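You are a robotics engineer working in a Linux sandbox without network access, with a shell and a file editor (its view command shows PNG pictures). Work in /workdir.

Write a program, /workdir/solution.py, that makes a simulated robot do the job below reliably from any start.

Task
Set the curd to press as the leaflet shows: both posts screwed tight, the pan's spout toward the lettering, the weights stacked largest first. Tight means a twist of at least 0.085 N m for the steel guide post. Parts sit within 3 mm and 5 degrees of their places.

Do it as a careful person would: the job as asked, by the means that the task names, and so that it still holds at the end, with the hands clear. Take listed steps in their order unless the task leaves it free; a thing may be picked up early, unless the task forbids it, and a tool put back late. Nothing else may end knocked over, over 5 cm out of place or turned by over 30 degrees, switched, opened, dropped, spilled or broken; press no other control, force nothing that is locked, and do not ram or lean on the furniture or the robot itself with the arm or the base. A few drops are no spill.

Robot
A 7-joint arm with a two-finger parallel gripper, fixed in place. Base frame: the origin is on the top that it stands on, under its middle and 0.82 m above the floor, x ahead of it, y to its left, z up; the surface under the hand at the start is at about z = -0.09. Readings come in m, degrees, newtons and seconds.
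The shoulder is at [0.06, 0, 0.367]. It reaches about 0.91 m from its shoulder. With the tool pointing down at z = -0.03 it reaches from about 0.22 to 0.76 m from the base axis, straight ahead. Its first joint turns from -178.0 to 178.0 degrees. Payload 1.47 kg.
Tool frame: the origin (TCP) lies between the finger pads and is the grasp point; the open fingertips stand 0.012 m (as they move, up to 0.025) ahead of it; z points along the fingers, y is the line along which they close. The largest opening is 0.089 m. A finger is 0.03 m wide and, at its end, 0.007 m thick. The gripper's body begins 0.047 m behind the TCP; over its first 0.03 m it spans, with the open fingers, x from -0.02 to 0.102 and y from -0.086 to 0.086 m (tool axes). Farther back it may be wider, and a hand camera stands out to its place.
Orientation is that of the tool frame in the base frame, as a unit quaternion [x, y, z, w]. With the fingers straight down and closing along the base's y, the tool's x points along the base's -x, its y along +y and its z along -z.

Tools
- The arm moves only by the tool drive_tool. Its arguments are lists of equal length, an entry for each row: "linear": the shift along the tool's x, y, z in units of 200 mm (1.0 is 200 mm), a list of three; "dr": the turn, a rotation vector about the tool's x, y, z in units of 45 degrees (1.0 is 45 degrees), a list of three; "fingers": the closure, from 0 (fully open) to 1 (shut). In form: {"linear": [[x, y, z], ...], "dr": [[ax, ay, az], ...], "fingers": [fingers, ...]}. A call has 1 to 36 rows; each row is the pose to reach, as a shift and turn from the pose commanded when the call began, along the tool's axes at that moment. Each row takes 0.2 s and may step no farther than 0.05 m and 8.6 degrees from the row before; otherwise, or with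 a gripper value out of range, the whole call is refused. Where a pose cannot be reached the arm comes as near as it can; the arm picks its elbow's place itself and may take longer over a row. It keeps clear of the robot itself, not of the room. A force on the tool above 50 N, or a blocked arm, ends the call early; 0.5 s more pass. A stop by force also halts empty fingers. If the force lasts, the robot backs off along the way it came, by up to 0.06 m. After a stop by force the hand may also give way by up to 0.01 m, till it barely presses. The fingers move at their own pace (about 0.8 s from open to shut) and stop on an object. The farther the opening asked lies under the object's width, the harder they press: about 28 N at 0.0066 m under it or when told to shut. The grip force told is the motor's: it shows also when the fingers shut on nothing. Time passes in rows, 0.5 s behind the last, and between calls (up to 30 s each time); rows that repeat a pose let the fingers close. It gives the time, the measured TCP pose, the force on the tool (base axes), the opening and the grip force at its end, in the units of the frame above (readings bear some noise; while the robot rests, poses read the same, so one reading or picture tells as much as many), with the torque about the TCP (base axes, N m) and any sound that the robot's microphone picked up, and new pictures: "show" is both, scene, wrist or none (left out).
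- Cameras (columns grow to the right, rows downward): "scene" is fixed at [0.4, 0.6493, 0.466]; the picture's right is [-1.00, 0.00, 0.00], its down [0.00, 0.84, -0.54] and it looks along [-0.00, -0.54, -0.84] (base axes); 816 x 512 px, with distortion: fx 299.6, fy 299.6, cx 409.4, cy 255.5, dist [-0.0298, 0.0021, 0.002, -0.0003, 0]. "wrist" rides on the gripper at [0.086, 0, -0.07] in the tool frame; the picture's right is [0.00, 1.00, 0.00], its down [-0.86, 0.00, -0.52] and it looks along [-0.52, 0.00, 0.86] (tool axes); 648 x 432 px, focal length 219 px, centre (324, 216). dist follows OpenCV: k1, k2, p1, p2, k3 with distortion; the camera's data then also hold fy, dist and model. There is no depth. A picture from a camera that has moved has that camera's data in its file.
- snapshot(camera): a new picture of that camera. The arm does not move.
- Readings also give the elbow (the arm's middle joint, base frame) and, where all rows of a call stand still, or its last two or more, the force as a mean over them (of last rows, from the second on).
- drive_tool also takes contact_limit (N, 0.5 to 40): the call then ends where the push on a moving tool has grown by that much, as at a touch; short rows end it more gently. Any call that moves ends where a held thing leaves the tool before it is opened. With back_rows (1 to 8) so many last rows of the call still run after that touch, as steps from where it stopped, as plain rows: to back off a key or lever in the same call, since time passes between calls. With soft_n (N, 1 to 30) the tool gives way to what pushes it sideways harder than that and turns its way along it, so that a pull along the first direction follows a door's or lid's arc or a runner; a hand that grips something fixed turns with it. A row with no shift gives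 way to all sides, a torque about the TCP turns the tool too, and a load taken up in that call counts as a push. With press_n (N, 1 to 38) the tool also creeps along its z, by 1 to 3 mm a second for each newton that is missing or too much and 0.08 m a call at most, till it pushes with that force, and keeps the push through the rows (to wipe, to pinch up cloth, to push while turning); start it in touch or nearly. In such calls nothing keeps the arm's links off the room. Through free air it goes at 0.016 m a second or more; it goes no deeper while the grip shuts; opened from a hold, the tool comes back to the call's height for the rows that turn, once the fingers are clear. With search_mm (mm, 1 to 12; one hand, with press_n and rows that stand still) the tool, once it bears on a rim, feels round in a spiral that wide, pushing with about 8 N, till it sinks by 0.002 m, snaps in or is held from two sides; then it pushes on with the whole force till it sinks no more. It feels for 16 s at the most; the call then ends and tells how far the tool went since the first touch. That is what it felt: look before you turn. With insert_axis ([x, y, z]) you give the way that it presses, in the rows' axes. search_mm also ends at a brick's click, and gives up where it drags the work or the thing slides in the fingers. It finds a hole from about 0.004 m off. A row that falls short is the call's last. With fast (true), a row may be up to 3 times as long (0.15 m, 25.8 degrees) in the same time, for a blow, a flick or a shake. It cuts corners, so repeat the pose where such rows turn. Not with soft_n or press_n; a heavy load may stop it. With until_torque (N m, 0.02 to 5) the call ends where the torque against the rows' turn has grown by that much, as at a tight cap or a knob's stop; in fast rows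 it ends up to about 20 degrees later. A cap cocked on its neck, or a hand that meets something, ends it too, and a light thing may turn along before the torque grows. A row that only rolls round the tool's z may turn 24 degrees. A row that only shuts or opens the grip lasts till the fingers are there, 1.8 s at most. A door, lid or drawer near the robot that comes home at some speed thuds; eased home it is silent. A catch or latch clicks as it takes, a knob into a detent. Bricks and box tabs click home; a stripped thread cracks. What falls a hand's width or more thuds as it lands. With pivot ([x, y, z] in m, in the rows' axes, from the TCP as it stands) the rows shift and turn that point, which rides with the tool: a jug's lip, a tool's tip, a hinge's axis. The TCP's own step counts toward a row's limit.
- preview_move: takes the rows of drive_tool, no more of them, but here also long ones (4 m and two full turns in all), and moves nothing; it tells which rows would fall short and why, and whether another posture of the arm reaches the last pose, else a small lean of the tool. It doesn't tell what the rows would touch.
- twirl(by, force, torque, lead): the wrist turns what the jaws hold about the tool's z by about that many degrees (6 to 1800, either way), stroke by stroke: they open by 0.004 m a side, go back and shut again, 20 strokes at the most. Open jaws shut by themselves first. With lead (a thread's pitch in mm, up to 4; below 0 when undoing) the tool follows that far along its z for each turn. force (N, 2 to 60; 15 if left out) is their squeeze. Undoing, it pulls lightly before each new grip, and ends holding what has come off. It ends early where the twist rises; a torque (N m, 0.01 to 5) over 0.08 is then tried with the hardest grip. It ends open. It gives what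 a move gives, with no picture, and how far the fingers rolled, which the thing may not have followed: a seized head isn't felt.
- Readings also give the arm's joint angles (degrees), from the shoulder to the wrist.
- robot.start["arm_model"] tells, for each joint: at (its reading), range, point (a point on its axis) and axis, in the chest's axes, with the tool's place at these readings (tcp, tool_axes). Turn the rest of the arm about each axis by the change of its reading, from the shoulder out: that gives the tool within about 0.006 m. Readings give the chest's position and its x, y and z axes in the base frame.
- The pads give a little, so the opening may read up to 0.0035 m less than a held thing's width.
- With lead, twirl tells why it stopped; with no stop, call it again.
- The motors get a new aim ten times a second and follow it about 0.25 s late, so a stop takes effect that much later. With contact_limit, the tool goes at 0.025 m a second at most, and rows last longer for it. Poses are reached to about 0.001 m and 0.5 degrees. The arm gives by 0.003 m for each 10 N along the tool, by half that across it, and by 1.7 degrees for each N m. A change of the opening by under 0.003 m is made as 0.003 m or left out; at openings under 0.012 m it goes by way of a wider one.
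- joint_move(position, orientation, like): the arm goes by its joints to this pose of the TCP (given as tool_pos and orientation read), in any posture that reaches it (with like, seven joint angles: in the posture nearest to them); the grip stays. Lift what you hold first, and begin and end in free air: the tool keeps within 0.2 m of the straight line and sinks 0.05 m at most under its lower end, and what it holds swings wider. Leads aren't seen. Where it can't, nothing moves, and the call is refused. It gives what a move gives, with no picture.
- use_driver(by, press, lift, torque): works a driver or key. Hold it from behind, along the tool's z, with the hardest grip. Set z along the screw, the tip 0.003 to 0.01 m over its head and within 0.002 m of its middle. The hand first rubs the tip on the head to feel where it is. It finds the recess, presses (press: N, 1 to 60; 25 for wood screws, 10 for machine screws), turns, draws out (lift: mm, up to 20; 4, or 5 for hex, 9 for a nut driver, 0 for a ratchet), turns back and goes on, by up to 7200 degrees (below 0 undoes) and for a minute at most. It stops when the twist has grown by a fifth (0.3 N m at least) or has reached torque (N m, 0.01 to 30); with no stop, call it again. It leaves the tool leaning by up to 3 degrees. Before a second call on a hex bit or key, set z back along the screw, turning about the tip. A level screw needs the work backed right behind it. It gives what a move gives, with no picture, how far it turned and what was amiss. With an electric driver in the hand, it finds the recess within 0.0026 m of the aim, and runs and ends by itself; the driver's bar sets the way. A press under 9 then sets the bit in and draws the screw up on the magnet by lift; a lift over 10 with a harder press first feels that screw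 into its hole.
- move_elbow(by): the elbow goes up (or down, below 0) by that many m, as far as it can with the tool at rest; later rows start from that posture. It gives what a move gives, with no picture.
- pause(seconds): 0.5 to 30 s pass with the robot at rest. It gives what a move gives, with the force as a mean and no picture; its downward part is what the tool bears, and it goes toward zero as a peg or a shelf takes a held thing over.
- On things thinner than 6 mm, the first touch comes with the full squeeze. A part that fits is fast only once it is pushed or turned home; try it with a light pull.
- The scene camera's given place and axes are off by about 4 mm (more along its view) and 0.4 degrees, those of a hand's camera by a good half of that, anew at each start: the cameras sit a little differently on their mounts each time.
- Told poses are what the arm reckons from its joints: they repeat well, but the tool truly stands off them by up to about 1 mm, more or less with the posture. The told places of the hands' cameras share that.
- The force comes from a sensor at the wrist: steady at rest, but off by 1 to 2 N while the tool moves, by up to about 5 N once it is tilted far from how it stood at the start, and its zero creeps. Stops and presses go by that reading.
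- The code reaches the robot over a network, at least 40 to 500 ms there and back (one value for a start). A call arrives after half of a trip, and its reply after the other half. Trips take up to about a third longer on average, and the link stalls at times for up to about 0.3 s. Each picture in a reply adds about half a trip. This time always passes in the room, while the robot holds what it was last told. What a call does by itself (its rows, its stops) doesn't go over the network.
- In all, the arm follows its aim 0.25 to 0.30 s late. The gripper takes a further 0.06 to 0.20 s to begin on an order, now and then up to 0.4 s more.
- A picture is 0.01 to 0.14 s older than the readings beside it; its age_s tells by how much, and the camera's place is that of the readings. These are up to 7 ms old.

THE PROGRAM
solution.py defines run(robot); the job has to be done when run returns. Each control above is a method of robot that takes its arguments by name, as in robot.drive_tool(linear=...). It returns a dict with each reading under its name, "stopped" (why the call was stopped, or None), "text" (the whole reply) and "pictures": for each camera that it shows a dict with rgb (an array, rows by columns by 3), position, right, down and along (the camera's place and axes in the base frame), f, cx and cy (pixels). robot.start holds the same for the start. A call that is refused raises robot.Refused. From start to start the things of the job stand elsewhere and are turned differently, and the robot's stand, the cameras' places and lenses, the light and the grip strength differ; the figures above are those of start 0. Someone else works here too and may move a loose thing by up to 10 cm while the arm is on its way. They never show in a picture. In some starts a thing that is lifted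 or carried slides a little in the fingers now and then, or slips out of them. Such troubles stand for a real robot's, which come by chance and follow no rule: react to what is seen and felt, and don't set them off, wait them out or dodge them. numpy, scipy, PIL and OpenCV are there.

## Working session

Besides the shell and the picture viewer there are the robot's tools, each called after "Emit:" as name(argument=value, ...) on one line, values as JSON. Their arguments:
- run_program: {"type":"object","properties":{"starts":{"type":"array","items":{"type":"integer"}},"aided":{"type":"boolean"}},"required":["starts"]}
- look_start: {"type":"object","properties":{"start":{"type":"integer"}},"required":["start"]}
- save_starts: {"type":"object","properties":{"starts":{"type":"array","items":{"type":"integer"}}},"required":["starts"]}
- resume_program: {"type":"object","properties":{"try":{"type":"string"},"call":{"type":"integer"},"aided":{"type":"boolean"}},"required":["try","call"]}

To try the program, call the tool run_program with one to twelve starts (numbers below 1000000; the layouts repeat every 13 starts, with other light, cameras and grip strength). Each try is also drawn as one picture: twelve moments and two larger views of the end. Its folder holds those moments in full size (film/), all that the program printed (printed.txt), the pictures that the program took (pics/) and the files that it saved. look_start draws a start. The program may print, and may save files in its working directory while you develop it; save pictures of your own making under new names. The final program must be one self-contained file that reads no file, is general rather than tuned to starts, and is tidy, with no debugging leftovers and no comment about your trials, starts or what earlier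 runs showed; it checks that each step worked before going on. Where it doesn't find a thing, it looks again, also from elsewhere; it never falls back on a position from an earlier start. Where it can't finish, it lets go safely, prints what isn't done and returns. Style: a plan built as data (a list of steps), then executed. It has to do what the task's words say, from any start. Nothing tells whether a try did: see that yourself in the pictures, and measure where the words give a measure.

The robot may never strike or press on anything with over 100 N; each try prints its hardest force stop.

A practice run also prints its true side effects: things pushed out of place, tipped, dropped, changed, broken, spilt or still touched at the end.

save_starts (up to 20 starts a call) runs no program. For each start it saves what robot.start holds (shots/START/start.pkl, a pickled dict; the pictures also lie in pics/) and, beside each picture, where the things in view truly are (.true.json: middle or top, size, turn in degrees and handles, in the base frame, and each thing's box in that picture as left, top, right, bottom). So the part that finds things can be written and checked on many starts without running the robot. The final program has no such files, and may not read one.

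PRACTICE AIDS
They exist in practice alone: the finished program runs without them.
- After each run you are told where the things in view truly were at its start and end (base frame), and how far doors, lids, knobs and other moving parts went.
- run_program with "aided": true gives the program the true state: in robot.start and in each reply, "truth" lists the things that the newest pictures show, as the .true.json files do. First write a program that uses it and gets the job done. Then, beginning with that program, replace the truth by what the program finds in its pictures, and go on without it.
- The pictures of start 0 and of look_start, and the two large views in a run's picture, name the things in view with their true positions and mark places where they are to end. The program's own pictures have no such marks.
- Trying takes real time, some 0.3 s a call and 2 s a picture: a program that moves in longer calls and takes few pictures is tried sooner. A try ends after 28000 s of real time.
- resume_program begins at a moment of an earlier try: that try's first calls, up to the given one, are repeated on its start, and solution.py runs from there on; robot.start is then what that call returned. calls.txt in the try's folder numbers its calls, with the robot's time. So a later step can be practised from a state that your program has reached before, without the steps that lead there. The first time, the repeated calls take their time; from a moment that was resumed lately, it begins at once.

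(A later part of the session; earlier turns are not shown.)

View /tmp/a.png

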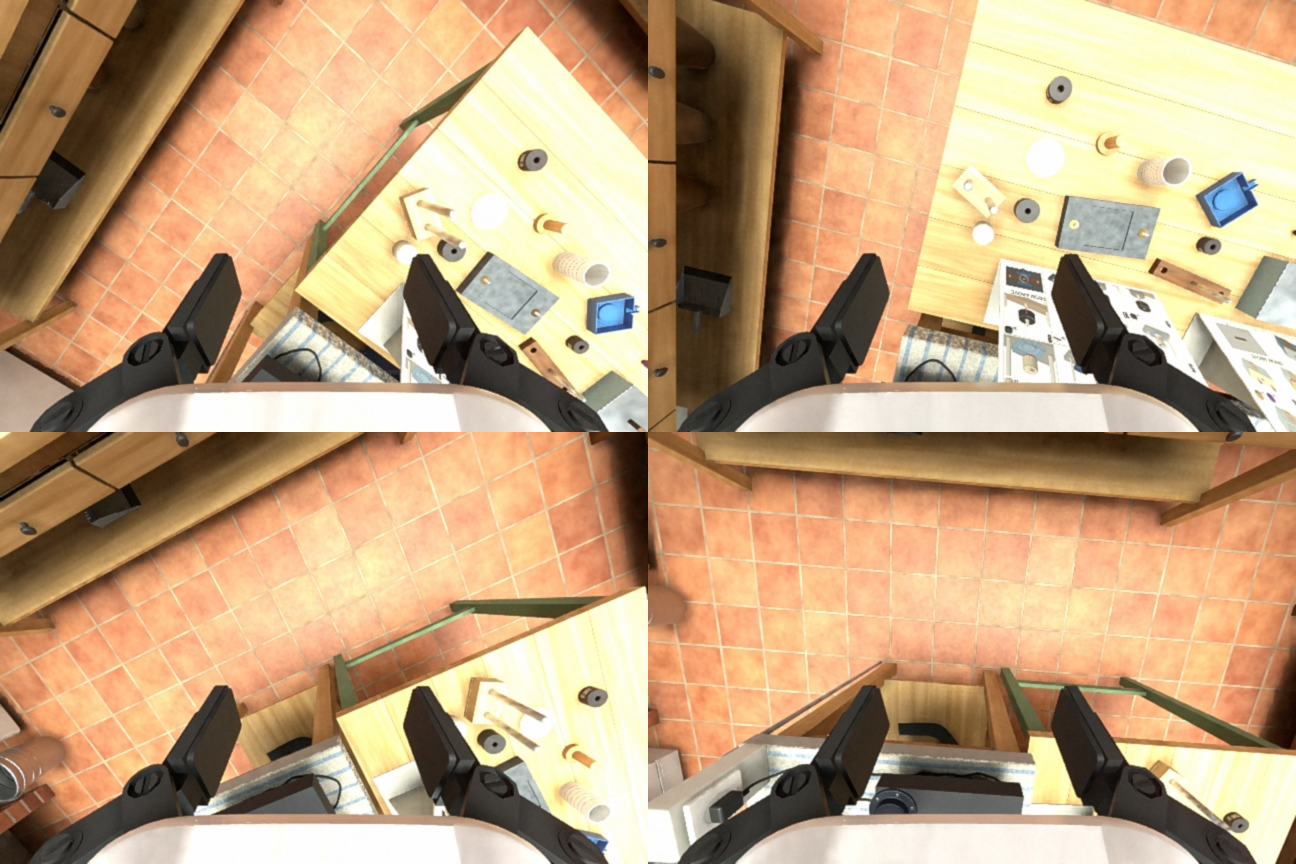

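```bash
cd /workdir && ls && wc -l src/*.py && cat build.sh && ls runs | tail -20
```

```text
build.sh
dev
pics
py.sh
runs
shots
solution.py
src
start0
  174 src/10_geometry.py
  162 src/20_shapes.py
   94 src/30_arm.py
  326 src/40_vision.py
  335 src/50_bench.py
  232 src/60_hand.py
  557 src/70_job.py
 1880 total
#!/bin/bash
cd /workdir; cat src/[0-9][0-9]_*.py > solution.py
for f in "$@"; do cat dev/$f.py >> solution.py; done
python3 -m py_compile solution.py && rm -rf __pycache__
032_start163
032_start165
032_start166
032_start167
032_start168
032_start169
034_start158
035_start158
043_start1004
043_start1012
043_start1032
043_start1043
043_start1051
043_start1052
043_start1055
043_start158
043_start169
043_start912
043_start935
043_start982
```

```bash
cd /workdir && cat src/10_geometry.py src/20_shapes.py src/40_vision.py
```

```text
"""Sets the curd to press as the leaflet shows.

The hand's camera surveys the table, and the parts are found by fitting their shapes to the edges in its pictures.
Then the steps of PLAN are worked through: a part is grasped, steered over its place by eye, lowered by feel and
looked at to see that it sits. One that was moved, slid in the fingers or fell is found again and taken anew.
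"""
import re
from collections import Counter
from contextlib import suppress
from copy import copy
from dataclasses import dataclass, field
from itertools import chain, islice, repeat, takewhile

import cv2
import numpy as np
from scipy import ndimage
from scipy.spatial.transform import Rotation

MM = 0.001
DEG = np.pi / 180
UP = np.array([0.0, 0.0, 1.0])


class Trouble(Exception):
    """A step did not come off as meant."""


class Refusal(Trouble):
    """The robot would not make a move."""


class Knock(Exception):
    """The arm ran into something that it did not know of."""


# A picture that shows too little to fit a shape to fails a step as well.
FAILURES = (Trouble, Knock, ValueError)


def mark(entry):
    """The number that heads an entry, by which entries are ranked."""
    return entry[0]


def first_of(attempts):
    """The first of some attempts that gave a result, or None; the later ones are not made."""
    return next(filter(None, attempts), None)


# ---------------------------------------------------------------- geometry

def unit(v):
    return v / np.linalg.norm(v, axis=-1, keepdims=True)


def wrap(angle):
    return (angle + np.pi) % (2 * np.pi) - np.pi


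def turn(vector):
    return cv2.Rodrigues(np.asarray(vector, float))[0]


def turn_of(matrix):
    return Rotation.from_matrix(matrix).as_rotvec()


def heading(yaw):
    return np.array([np.cos(yaw), np.sin(yaw), 0.0])


@dataclass
class Pose:
    """A frame: its origin p and its axes, the columns of R."""
    p: np.ndarray
    R: np.ndarray = field(default_factory=lambda: np.eye(3))

    def __matmul__(self, other):
        return Pose(self.place(other.p), self.R @ other.R)

    def place(self, local):
        return np.asarray(local) @ self.R.T + self.p

    def local(self, points):
        return (points - self.p) @ self.R

    def inverse(self):
        return Pose(-self.p @ self.R, self.R.T)

    def shifted(self, by):
        return Pose(self.p + by, self.R)

    def turned(self, vector, about):
        Q = turn(vector)
        return Pose(about + Q @ (self.p - about), Q @ self.R)

    @property
    def yaw(self):
        return np.arctan2(self.R[1, 0], self.R[0, 0])

    @property
    def lean(self):
        return np.arccos(min(1.0, abs(self.R[2, 2])))

    @property
    def fallen(self):
        return bool(self.lean > 45 * DEG)


def close(a, b, distance, angle):
    """Whether two poses differ by less than so many millimetres and degrees."""
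    return np.linalg.norm(a.p - b.p) < distance * MM and np.linalg.norm(turn_of(a.R.T @ b.R)) < angle * DEG


def upright(p, yaw=0.0):
    return Pose(np.array(p, float), turn(yaw * UP))


def pointing_down(yaw, tilt=0.0):
    """Tool axes with the camera toward yaw; a tilt swings the fingers that way."""
    return turn(yaw * UP) @ np.diag([1.0, -1.0, -1.0]) @ turn([0, tilt, 0])


@dataclass
class Solid:
    """A box, or a cylinder along z, about the origin of its pose."""
    pose: Pose
    half: np.ndarray
    round: bool = False

    def at(self, pose):
        return Solid(pose @ self.pose, self.half, self.round)

    def distance(self, points):
        local = self.pose.local(points)
        out = np.abs(local) - self.half
        if self.round:
            out[..., 0] = np.hypot(local[..., 0], local[..., 1]) - self.half[0]
            out = out[..., ::2]
        return np.linalg.norm(np.maximum(out, 0), axis=-1) + np.minimum(out.max(-1), 0)

    def hides(self, points, eye, slack=0.4 * MM):
        """Which points lie behind the solid as seen from eye."""
        a, half = self.pose.local(points), self.half - slack
        d = self.pose.local(eye) - a + 1e-12
        ends = np.stack([(-half - a) / d, (half - a) / d])
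        enter, leave = ends.min(0), ends.max(0)
        if self.round:
            dd, ad = (d[:, :2] ** 2).sum(1), (a[:, :2] * d[:, :2]).sum(1)
            root = np.sqrt(np.maximum(ad ** 2 - dd * ((a[:, :2] ** 2).sum(1) - half[0] ** 2), 0))
            enter[:, 0], leave[:, 0] = (-ad - root) / dd, (-ad + root) / dd
        return np.maximum(enter.max(1), 0) < np.minimum(leave.min(1), 1)

    def skin(self, pitch):
        """Points over the surface, about pitch apart."""
        spans = [np.linspace(-h, h, 2 + int(2 * h / pitch)) for h in self.half]
        if self.round:
            ring = np.linspace(0, 2 * np.pi, 8 + int(6 * self.half[0] / pitch), endpoint=False)
            grid = np.array([self.half[0] * heading(a) + z * UP for a in ring for z in spans[2]])
        else:
            grid = np.stack(np.meshgrid(*spans), -1).reshape(-1, 3)
            grid = grid[np.isclose(np.abs(grid), self.half).any(1)]
        return self.pose.place(grid)


def block(x, y, z):
    """A box from three spans in millimetres."""
    spans = np.sort(np.array([x, y, z], float)) * MM
    return Solid(Pose(spans.mean(1)), np.ptp(spans, axis=1) / 2)


def rod(radius, z, x=0, y=0):
    """An upright cylinder, in millimetres."""
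    return Solid(Pose(np.array([x, y, np.mean(z)]) * MM), np.array([radius, radius, np.ptp(z) / 2]) * MM, True)


# ---------------------------------------------------------------- what the things look like

# Colours as log ratios (red to green, blue to green, green); after the first, less those of the table top.
PALE_WOOD = (0.165, -0.33, 5.2)
WOOD = (0.0, 0.0, 0.0)
SLATE = (-0.23, 0.36, -0.39)
BLUE = (-0.5, 0.61, -0.23)
CREAM = (-0.15, 0.28, 0.22)
WALNUT = (0.1, 0.08, -0.53)
IRON = (-0.16, 0.31, -0.62)
STEEL = (-0.17, 0.34, 0.15)
PINE = (-0.05, 0.05, 0.08)
PAPER = (-0.14, 0.27, -0.04)
BEECH = (0.08, -0.11, -0.18)


@dataclass(eq=False)
class Shape:
    """Solids that block sight and motion, edges (point, direction) and spots (point, colour)."""
    solids: list
    edges: np.ndarray
    spots: np.ndarray
    symmetry: float = 0.0

    def at(self, pose):
        return Shape([s.at(pose) for s in self.solids],
                     np.c_[pose.place(self.edges[:, :3]), self.edges[:, 3:] @ pose.R.T],
                     np.c_[pose.place(self.spots[:, :3]), self.spots[:, 3:]], self.symmetry)

    def __add__(self, other):
        return Shape(self.solids + other.solids, np.vstack([self.edges, other.edges]),
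                     np.vstack([self.spots, other.spots]), self.symmetry)

    def squeezed(self, share):
        """Narrowed along y, as a soft thing is by the fingers."""
        edges = self.edges * (1, share, 1, 1, share, 1)
        return Shape(self.solids, np.c_[edges[:, :3], unit(edges[:, 3:])], self.spots, self.symmetry)

    def from_above(self):
        """What shows of it from high above."""
        eye = self.middle + UP
        edges = self.contour(eye)
        hidden = np.any([s.hides(edges[:, :3], eye) for s in self.solids], axis=0)
        return Shape(self.solids, edges[~hidden], self.spots, 2 * np.pi)

    @property
    def radius(self):
        return np.hypot(*self.edges[:, :2].T).max()

    @property
    def middle(self):
        return (self.edges[:, :3].min(0) + self.edges[:, :3].max(0)) / 2

    def ends(self, pose):
        """A pose, and the same turned end for end."""
        return [pose, pose @ Pose(2 * self.middle, turn([np.pi, 0, 0]))]

    def turns(self, pose):
        """The poses in which it looks as at pose; for a round thing, some of them."""
        return [pose @ upright(np.zeros(3), yaw) for yaw in np.arange(0, 2 * np.pi - DEG, self.symmetry or 15 * DEG)]

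    def like(self, pose, other):
        """Of the poses in which it looks as at pose, the one nearest to other."""
        yaw = (pose.inverse() @ other).yaw
        return pose @ upright(np.zeros(3), round(yaw / self.symmetry) * self.symmetry if self.symmetry else yaw)

    def contour(self, eye):
        """The edges, and the outlines of the round solids as seen from eye."""
        rows = [self.edges]
        for s in self.solids:
            x, y, _ = s.pose.local(eye)
            if s.round and s.half[2] > 2 * MM and np.hypot(x, y) > 1.3 * s.half[0]:
                for side in (-1, 1):
                    rim = s.half[0] * heading(np.arctan2(y, x) + side * np.arccos(s.half[0] / np.hypot(x, y)))
                    rows.append(line(*s.pose.place([rim - s.half[2] * UP, rim + s.half[2] * UP])))
        return np.vstack(rows)


def line(a, b, pitch=3 * MM):
    count = max(1, round(np.linalg.norm(b - a) / pitch))
    share = (np.arange(count)[:, None] + 0.5) / count
    return np.c_[a + share * (b - a), np.tile(unit(b - a), (count, 1))]


def path(corners, z):
    """Edges along level corners, in millimetres."""
    corners = np.c_[corners, np.full(len(corners), z)] * MM
    return np.vstack([line(a, b) for a, b in zip(corners, corners[1:])])


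def frame(x, y, z):
    return path([(x, y), (-x, y), (-x, -y), (x, -y), (x, y)], z)


def ring(radius, z, x=0, y=0):
    angles = np.linspace(0, 2 * np.pi, max(16, round(2 * radius)), endpoint=False)
    return np.array([np.r_[(radius * heading(a) + (x, y, z)) * MM, heading(a + np.pi / 2)] for a in angles])


def patch(colour, xs, ys, z):
    return np.array([(x * MM, y * MM, z * MM, *colour) for x in xs for y in ys])


def band(colour, radius, z):
    return np.array([(*(radius * heading(a) + z * UP) * MM, *colour) for a in np.arange(0, 360, 30) * DEG])


def shape(solids, edges, spots, symmetry=0):
    """Symmetry is the turn, in degrees, after which a thing looks the same; 0 for a round one."""
    return Shape(solids, np.vstack(edges), np.vstack(spots), symmetry * DEG)


def weight_shape(radius, height):
    return shape([rod(radius - 0.15, (0.5, height - 0.2))],
                 [ring(radius - 0.4, height - 0.5), ring(7.6, height), ring(radius - 0.25, 0.9)],
                 [band(IRON, radius - 6, height)])


def pan_shape():
    def rim(a):
        return path([(8, -a), (a, -a), (a, a), (-a, a), (-a, -a), (-8, -a)], 22)
    walls = [block((-48, 48), (side * 45.3, side * 48), (0, 22)) for side in (-1, 1)]
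    walls += [block((side * 45.3, side * 48), (-48, 48), (0, 22)) for side in (-1, 1)]
    return shape(walls + [block((-48, 48), (-48, 48), (0, 4)), block((-8, 8), (-74, -48), (4, 12.5)), rod(25, (4, 10))],
                 [rim(47.8), rim(45.2), frame(47.2, 47.2, 0), frame(45.2, 45.2, 4), ring(24.8, 10),
                  path([(7.7, -48), (7.7, -73), (-7.7, -73), (-7.7, -48)], 12.5)],
                 [band(BLUE, 18, 10), patch(BLUE, (-2, 2), (-68, -63, -58), 12.6)], 360)


def leaflet_shape():
    face = Solid(Pose(np.array([0, -21.5, 132]) * MM, turn([-29 * DEG, 0, 0])), np.array([210, 1.5, 152]) * MM)
    corners = face.pose.place(np.array([(1, -1, 1), (-1, -1, 1), (-1, -1, -1), (1, -1, -1), (1, -1, 1)]) * face.half)
    props = [block((-200, 200), (y, 96), (0, 1.6 * (y + 96))) for y in (-60, -20, 20)]
    spots = [patch(PAPER, (-202, 202), [0.554 * z - 99], z) for z in range(10, 260, 30)]
    spots += [patch(WOOD, (-222, 222), [0.554 * z - 99], z) for z in range(0, 70, 10)]
    spots += [patch(PAPER, (-120, -40, 40, 120), [0.554 * z - 99], z) for z in (10, 130, 250)]
    return shape([face] + props, [line(a, b, 6 * MM) for a, b in zip(corners, corners[1:])],
                 spots + [patch(WOOD, range(-200, 201, 50), [-110], 0)], 360)


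STUDS = (-85, 85)
RACK_HOLES = (-30, 30)
BASE = shape([block((-110, 110), (-65, 65), (0, 24.4))] + [rod(3.9, (27, 38), x) for x in STUDS],
             [frame(109.8, 64.9, 24.4), frame(109.8, 64.9, 0), frame(49, 49, 24.4)]
             + [ring(11, 27, x) for x in STUDS] + [ring(3, 39, x) for x in STUDS],
             [patch(SLATE, (-100, -62, 62, 100), (-54, -27, 27, 54), 24.4)], 180)
POST = shape([rod(8, (0, 157))], [ring(5.6, 160), ring(8, 0)], [band(STEEL, 2.5, 160)])
RACK = shape([block((-55, 55), (-32, 32), (0, 36))], [frame(55, 32, 35.7), frame(55, 32, 0)],
             [patch(PINE, (-45, -15, 15, 45), (-22, 22), 36)], 180)
PAN = pan_shape()
CURD = shape([rod(25.6, (8, 36)), rod(22.5, (0, 40))], [ring(23.7, 40), ring(25.3, 1.7)], [band(CREAM, 16, 40)])
HOOP = shape([rod(30.5, (0, 70))], [ring(30.5, 70), ring(28, 70), ring(30.5, 0.5)], [band(CREAM, 29.2, 70)])
FOLLOWER = shape([rod(26.2, (0.6, 11.6)), rod(13, (11.6, 55.6))],
                 [ring(26.1, 11.4), ring(26.2, 0.9), ring(12.6, 55.4), ring(12.9, 12.9)], [band(WOOD, 8, 56)])
BAR = shape([block((-106, 106), (-22, 22), (0, 15.8)), rod(6, (15.8, 98))],
            [frame(105.8, 21.8, 15.8), frame(105.8, 21.8, 0.4), ring(3.6, 100)] + [ring(8.8, 15.8, x) for x in STUDS],
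            [patch(WALNUT, (-101, -65, -35, 35, 65, 101), (-14, 14), 15.8)], 180)
LARGE, MEDIUM, SMALL = weight_shape(29, 28), weight_shape(25, 23), weight_shape(21, 22)
COASTER = shape([rod(44, (0, 6))], [ring(44, 6)], [band(CREAM, 32, 6)])
LEAFLET = leaflet_shape()


# ---------------------------------------------------------------- seeing

def camera_axes(picture):
    return Rotation.from_matrix(np.array([picture["right"], picture["down"], picture["along"]]).T).as_matrix()


def tint(rgb):
    logs = np.log(rgb + 4)
    return np.stack([logs[..., 0] - logs[..., 1], logs[..., 2] - logs[..., 1], logs[..., 1]], -1)


def likeness(tints, colour):
    """From 1 for the same colour to 0 for quite another."""
    return 1 / (1 + ((tints - np.float32(colour)) ** 2) @ np.float32([0.11 ** -2, 0.14 ** -2, 0.55 ** -2]))


class Grid:
    """The cells of a level square; columns run along x, rows along y."""

    def __init__(self, centre, half, cell):
        self.cell, self.size = cell, 2 * int(half / cell) + 1
        self.corner = centre[:2] - cell * (self.size // 2)

    def place(self, row, column, z):
        return np.r_[self.corner + self.cell * np.array([column, row]), z]

    def pixels(self, points):
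        return (points[..., :2] - self.corner) / self.cell


def sample(image, pixels, how=cv2.INTER_LINEAR):
    if not len(pixels):
        return np.zeros(pixels.shape[:-1] + image.shape[2:], image.dtype)
    grid = pixels.reshape(len(pixels), -1, 2).astype(np.float32)
    return cv2.remap(image, grid, None, how).reshape(pixels.shape[:-1] + image.shape[2:])


class View:
    """A picture from the hand's camera, with the hand itself masked out."""

    def __init__(self, picture, tool, width, mount):
        self.image = cv2.GaussianBlur(picture["rgb"].astype(np.float32), (0, 0), 0.6)
        self.told = Pose(tool.p, camera_axes(picture))
        self.focal, self.centre = picture["f"], np.array([picture["cx"], picture["cy"]]) - 0.5
        self.tool, self.mount = tool, mount
        self.free = np.ones(self.image.shape[:2], np.uint8)
        for solid in finger_solids(width) + HAND_BODY[:1]:
            self.paint(self.free, solid.at(tool), 1.5 * MM, 0)
        self.free[:3] = self.free[-3:] = self.free[:, :3] = self.free[:, -3:] = 0

    @property
    def camera(self):
        return self.told @ self.mount

    def project(self, points):
        local = self.camera.local(points)
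        return self.focal * local[..., :2] / np.maximum(local[..., 2:], 0.005) + self.centre

    def paint(self, mask, solid, margin, value):
        outline = self.project(Solid(solid.pose, solid.half + margin, solid.round).skin(0.03))
        cv2.fillConvexPoly(mask, cv2.convexHull(outline.astype(np.int32)), value)

    def without(self, solids):
        """The same view with these solids masked out."""
        view = copy(self)
        view.free = self.free.copy()
        for solid in solids:
            self.paint(view.free, solid, 6 * MM, 0)
        return view

    def shows(self, points, solids=()):
        seen = sample(self.free, self.project(points), cv2.INTER_NEAREST) > 0
        for solid in solids:
            seen &= ~solid.hides(points, self.camera.p)
        return seen

    def flatten(self, image, grid, z):
        """The image laid on the grid at height z, and how well each cell is seen."""
        camera = self.camera
        plane = np.c_[np.eye(3, 2) * grid.cell, grid.place(0, 0, z) - camera.p]
        lens = np.array([[self.focal, 0, self.centre[0]], [0, self.focal, self.centre[1]], [0, 0, 1]])
        warp = lens @ camera.R.T @ plane
        flat, free = (cv2.warpPerspective(layer, warp, (grid.size, grid.size), flags=how | cv2.WARP_INVERSE_MAP)
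                      for layer, how in ((image, cv2.INTER_LINEAR), (self.free, cv2.INTER_NEAREST)))
        x, y = np.float32(plane[:2, 2:] + grid.cell * np.arange(grid.size))
        ahead = np.float32(camera.R[:, 2])
        free = cv2.erode(free, None) * (ahead[0] * x + ahead[1] * y[:, None] + ahead[2] * np.float32(plane[2, 2]) > 0)
        return flat, free * np.float32(0.1) / (x ** 2 + y[:, None] ** 2 + np.float32(plane[2, 2] ** 2))

    def edges_of(self, form, others=()):
        """The edges of a placed shape that this picture should show."""
        edges = form.contour(self.camera.p)
        return edges[self.shows(edges[:, :3], form.solids + list(others))]

    def crossings(self, edges):
        pixels = self.project(edges[:, :3])
        along = unit(self.project(edges[:, :3] + 0.1 * MM * edges[:, 3:]) - pixels + 1e-9)
        return pixels, along, along[:, ::-1] * (1, -1)

    def match(self, edges, reach):
        """For model edges: the pixel offset to the picture's edge, its strength and its gradient in space."""
        pixels, along, across = self.crossings(edges)
        steps = np.arange(-reach - 1, reach + 1.01, 0.5)
        spots = pixels[:, None] + steps[:, None] * across[:, None]
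        profile = sum(sample(self.image, spots + k * along[:, None]) for k in (-1, 0, 1)) / 3
        slope = np.linalg.norm(profile[:, 2:] - profile[:, :-2], axis=-1)
        before, peak, after = slope[:, :-2], slope[:, 1:-1], slope[:, 2:]
        merit = np.sqrt(peak) * ((peak >= before) & (peak > after)) / (1 + (steps[2:-2] / reach) ** 2)
        best = np.arange(len(edges)), merit.argmax(1)
        bend = np.minimum(before[best] - 2 * peak[best] + after[best], -1e-6)
        offset = steps[2:-2][best[1]] + 0.25 * np.clip((before[best] - after[best]) / bend, -1, 1)
        strength = np.where(merit[best] > 0, peak[best] ** 2 / (peak[best] ** 2 + 5.0 ** 2), 0)
        local = self.camera.local(edges[:, :3])
        gradient = np.c_[across, -(across * local[:, :2]).sum(1) / local[:, 2]] * self.focal / local[:, 2:]
        return offset, strength, gradient @ self.camera.R.T

    def support(self, edges):
        """For model edges: near 1 where the picture has such an edge, near 0 on average elsewhere."""
        pixels, along, across = self.crossings(edges)
        over, beside = (((sample(self.image, pixels + 0.7 * way) - sample(self.image, pixels - 0.7 * way)) ** 2).sum(-1)
                        for way in (across, along))
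        return (over - beside) / (over + beside + 8.0 ** 2)


def fit(views, form, pose, spread, reaches, others=(), mount=None):
    """Move a shape onto the pictures' edges.

    Spread tells how far it may be off, along and about its own axes. A mount that is given is corrected too.
    """
    stiffness = np.r_[np.asarray(spread), [4 * MM] * 3, [0.4 * DEG] * 3] ** -2.0
    size, moved = 12 if mount else 6, np.zeros(12)
    for reach in reaches:
        normal, pull = np.diag(stiffness), -stiffness * moved
        placed = form.at(pose)
        for view in views:
            edges, camera = view.edges_of(placed, others), view.camera
            if len(edges):
                offset, strength, gradient = view.match(edges, reach)
                weight = 0.2 * strength / (1 + (offset / (0.25 * reach + 0.15)) ** 2) ** 2
                J = np.hstack([gradient @ pose.R, np.cross(edges[:, :3] - pose.p, gradient) @ pose.R,
                               -gradient @ camera.R, -np.cross(edges[:, :3] - camera.p, gradient) @ camera.R])
                normal += J.T @ (J * weight[:, None])
                pull += J.T @ (weight * offset)
        step = np.linalg.solve(normal[:size, :size], pull[:size])
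        moved[:size] += step
        pose = pose @ Pose(step[:3], turn(step[3:6]))
        if mount:
            mount.p, mount.R = mount.place(step[6:9]), mount.R @ turn(step[9:])
    return pose


def explore(views, form, pose, spread, judge, rounds, others=()):
    """Fit a shape from many starts about pose, closing in on the best. Returns the judge's mark and that pose."""
    draw, found = np.random.default_rng(0), []
    for k, count in enumerate(rounds):
        centres = [entry[1] for entry in found[:3]] or [pose]
        for n in range(count):
            offset = spread * draw.uniform(-2, 2, 6) * (draw.random(6) < 0.55) * 0.45 ** k
            start = centres[n % len(centres)] @ Pose(offset[:3], turn(offset[3:]))
            fitted = fit(views, form, start, 0.4 * spread, (8, 5, 3, 2), others)
            found.append((judge(fitted), fitted))
        found.sort(key=mark, reverse=True)
    return found[0]


def agreement(views, form, table, others=()):
    """How well a placed shape explains the pictures: by its edges, and by its colour."""
    support, weights = [[0.0] * 10], [[1.0] * 10]
    colours, kinds = np.unique(form.spots[:, 3:], axis=0, return_inverse=True)
    alike, counts = np.zeros(len(colours)), np.ones(len(colours))
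    for view in views:
        edges = view.edges_of(form, others)
        support.append(view.support(edges))
        weights.append(0.1 / ((edges[:, :3] - view.camera.p) ** 2).sum(1))
        seen = view.shows(form.spots[:, :3], form.solids + list(others))
        tints = tint(sample(view.image, view.project(form.spots[seen, :3]))) - table
        np.add.at(alike, kinds.ravel()[seen], likeness(tints, form.spots[seen, 3:]))
        np.add.at(counts, kinds.ravel()[seen], 1)
    edges = np.average(np.concatenate(support), weights=np.concatenate(weights))
    return edges, np.prod(alike / counts) ** (1 / len(colours))


class Scan:
    """Edge directions and colours of level slices through the scene, averaged over some views."""

    def __init__(self, views, grid, level, table):
        self.views, self.grid, self.level, self.table = views, grid, level, table
        self.images = [cv2.GaussianBlur(v.image, (0, 0), 0.4 * grid.cell * v.focal / (v.camera.p[2] - level))
                       for v in views]
        self.slices = {}

    def slice(self, height, colour=None):
        """The likeness to a colour or, without one, the doubled edge angle as two layers."""
        key = round(height / (2 * MM)), colour
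        if key not in self.slices:
            total, weight = 0, np.float32(0.15)
            for view, image in zip(self.views, self.images):
                flat, seen = view.flatten(image, self.grid, self.level + height)
                if colour:
                    layers = likeness(tint(flat) - self.table, colour)[None]
                else:
                    gx, gy = (cv2.Sobel(flat, -1, *way, scale=0.25) for way in ((1, 0), (0, 1)))
                    layers = np.stack([gy * gy - gx * gx, -2 * gx * gy]) @ np.ones(3, np.float32)
                    layers /= np.hypot(*layers) + 12 ** 2
                total, weight = total + layers * seen, weight + seen
            self.slices[key] = total / weight
        return self.slices[key]

    def candidates(self, form, count):
        """The likeliest poses of a shape that stands on the table."""
        grid, size = self.grid, self.grid.size
        edges = form.edges[np.abs(form.edges[:, 5]) < 0.45]
        edges = edges[::1 + len(edges) // 100]
        pad = int(max(form.radius, np.abs(form.spots[:, :2]).max() * 1.5) / grid.cell) + 2
        padded = {}

        def layers(row, colour=None):
            whole = self.slice(row[2], colour)
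            if id(whole) not in padded:
                padded[id(whole)] = np.pad(whole, ((0, 0), (pad, pad), (pad, pad)))
            i, j = pad + np.round(row[1::-1] / grid.cell).astype(int)
            return padded[id(whole)][:, i:i + size, j:j + size]

        best, best_yaw = np.zeros((2, size, size), np.float32)
        turns = 1 + int(form.symmetry * form.radius / (2 * grid.cell))
        for yaw in np.linspace(0, form.symmetry, turns, endpoint=False):
            turned = Shape([], edges, form.spots).at(upright(np.zeros(3), yaw))
            lines = np.zeros_like(best)
            for row in turned.edges:
                double = 2 * np.arctan2(row[4], row[3])
                for layer, share in zip(layers(row), (np.cos(double), np.sin(double))):
                    cv2.scaleAdd(layer, share / len(edges), lines, lines)
            score = lines * sum(layers(row, tuple(row[3:]))[0] for row in turned.spots) ** 2
            best_yaw[score > best] = yaw
            best = np.maximum(best, score)
        peaks = np.argwhere((best == ndimage.maximum_filter(best, 9)) & (best > 0))
        peaks = peaks[np.argsort(-best[tuple(peaks.T)])[:count]]
        return [upright(grid.place(i, j, self.level), best_yaw[i, j]) for i, j in peaks]


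def table_colours(views):
    """What the table's colour may be: that of pale wood in white light, or one that fills much of the views."""
    tints = rest = np.vstack([tint(view.image)[view.free > 0][::40] for view in views])
    guesses = [PALE_WOOD]
    while len(guesses) < 4 and len(rest):
        guesses.append(max(rest[::1 + len(rest) // 300], key=lambda c: (likeness(rest, c) > 0.7) @ np.exp(rest[:, 2])))
        rest = rest[likeness(rest, guesses[-1]) < 0.35]
    groups = [tints[likeness(tints, guess) > 0.35] for guess in guesses]
    return [np.median(group, axis=0) for group in groups if len(group)]


def find_level(views, colour, centre, top):
    """The height below top at which the views agree best on the grain of a wood of this colour."""
    grid, grains = Grid(centre, 0.55, 4 * MM), []
    for view in views:
        tints = tint(view.image)
        wood = (likeness(tints, colour) > 0.35) & (view.free > 0)
        grain = cv2.GaussianBlur(tints[..., 2], (0, 0), 1.2) - cv2.GaussianBlur(tints[..., 2], (0, 0), 4)
        grains.append(np.tanh(grain / 0.01) * ndimage.binary_erosion(wood, iterations=3))

    def accord(z):
        flats = np.array([np.prod([flat, seen > 0], axis=0) for flat, seen in
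                          (view.flatten(grain, grid, z) for view, grain in zip(views, grains))])
        return (flats.sum(0) ** 2).sum() / ((flats ** 2).sum() + 1)

    rough = max(np.arange(top - 0.45, top, 6 * MM), key=accord)
    return max(rough + np.arange(-6, 7) * MM, key=accord)


def depths(region, pitch):
    """For each cell, how deep it lies in a region; below 0 outside it."""
    return ndimage.distance_transform_edt(region, pitch) - ndimage.distance_transform_edt(~region, pitch)


class Relief:
    """Whatever else stands about: the low space through which no view sees the table or a known thing."""

    def __init__(self, views, grid, level, table, known):
        self.grid, self.level, self.step = grid, level, 0.01
        masks = []
        for view in views:
            bare = (likeness(tint(view.image) - table, WOOD) > 0.45).astype(np.uint8)
            for solid in known:
                view.paint(bare, solid, 5 * MM, 1)
            masks.append(cv2.morphologyEx(bare, cv2.MORPH_CLOSE, np.ones((5, 5))))
        filled = np.zeros((18, grid.size, grid.size), bool)
        for k in range(13):
            flats = [view.flatten(mask, grid, level + k * self.step) for view, mask in zip(views, masks)]
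            through = sum(flat * seen for flat, seen in flats)
            filled[k] = through == 0
            if k == 0:
                self.ground = depths(through > 0.7 * sum(seen for _, seen in flats), grid.cell)
            filled[k] &= filled[k - 1] if k else ndimage.binary_opening(filled[0])
        self.distances = depths(~filled, (self.step, grid.cell, grid.cell))

    def distance(self, points):
        points = np.atleast_2d(points)
        layers = (points[:, 2] - self.level) / self.step
        columns, rows = self.grid.pixels(points).T
        near = ndimage.map_coordinates(self.distances, [layers, rows, columns], order=1, mode="nearest")
        return near + self.step * np.maximum(layers - len(self.distances), 0)

    def room(self, points):
        """How far the table is sure to reach round these points; below 0, how far off it they lie."""
        columns, rows = self.grid.pixels(np.atleast_2d(points)).T
        return ndimage.map_coordinates(self.ground, [rows, columns], order=1, cval=-1)


def lettering(views, base, side):
    """How much the middle of a long side of the base is marked, compared with its ends.

    A side that is not in view counts as between blank and lettered.
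    """
    x, z = np.meshgrid(np.arange(-90, 90.0), np.arange(6, 14.0))
    points, marks = base.place(np.stack([x, np.full_like(x, 65 * side), z], -1) * MM), []
    for view in views:
        seen = view.shows(points.reshape(-1, 3), BASE.at(base).solids).reshape(x.shape).all(0)
        middle, ends = seen & (np.abs(x[0]) < 36), seen & (np.abs(x[0]) > 46)
        if middle.sum() >= 50 and ends.sum() >= 40:
            shade = tint(sample(view.image, view.project(points)))[..., 2].mean(0)
            ripple = np.abs(shade - ndimage.gaussian_filter1d(shade, 4))
            lighter = shade[middle].mean() - np.median(shade[ends])
            marks.append(lighter + 4 * (np.median(ripple[middle]) - np.median(ripple[ends])))
    return np.mean(marks) if marks else 0.22
```

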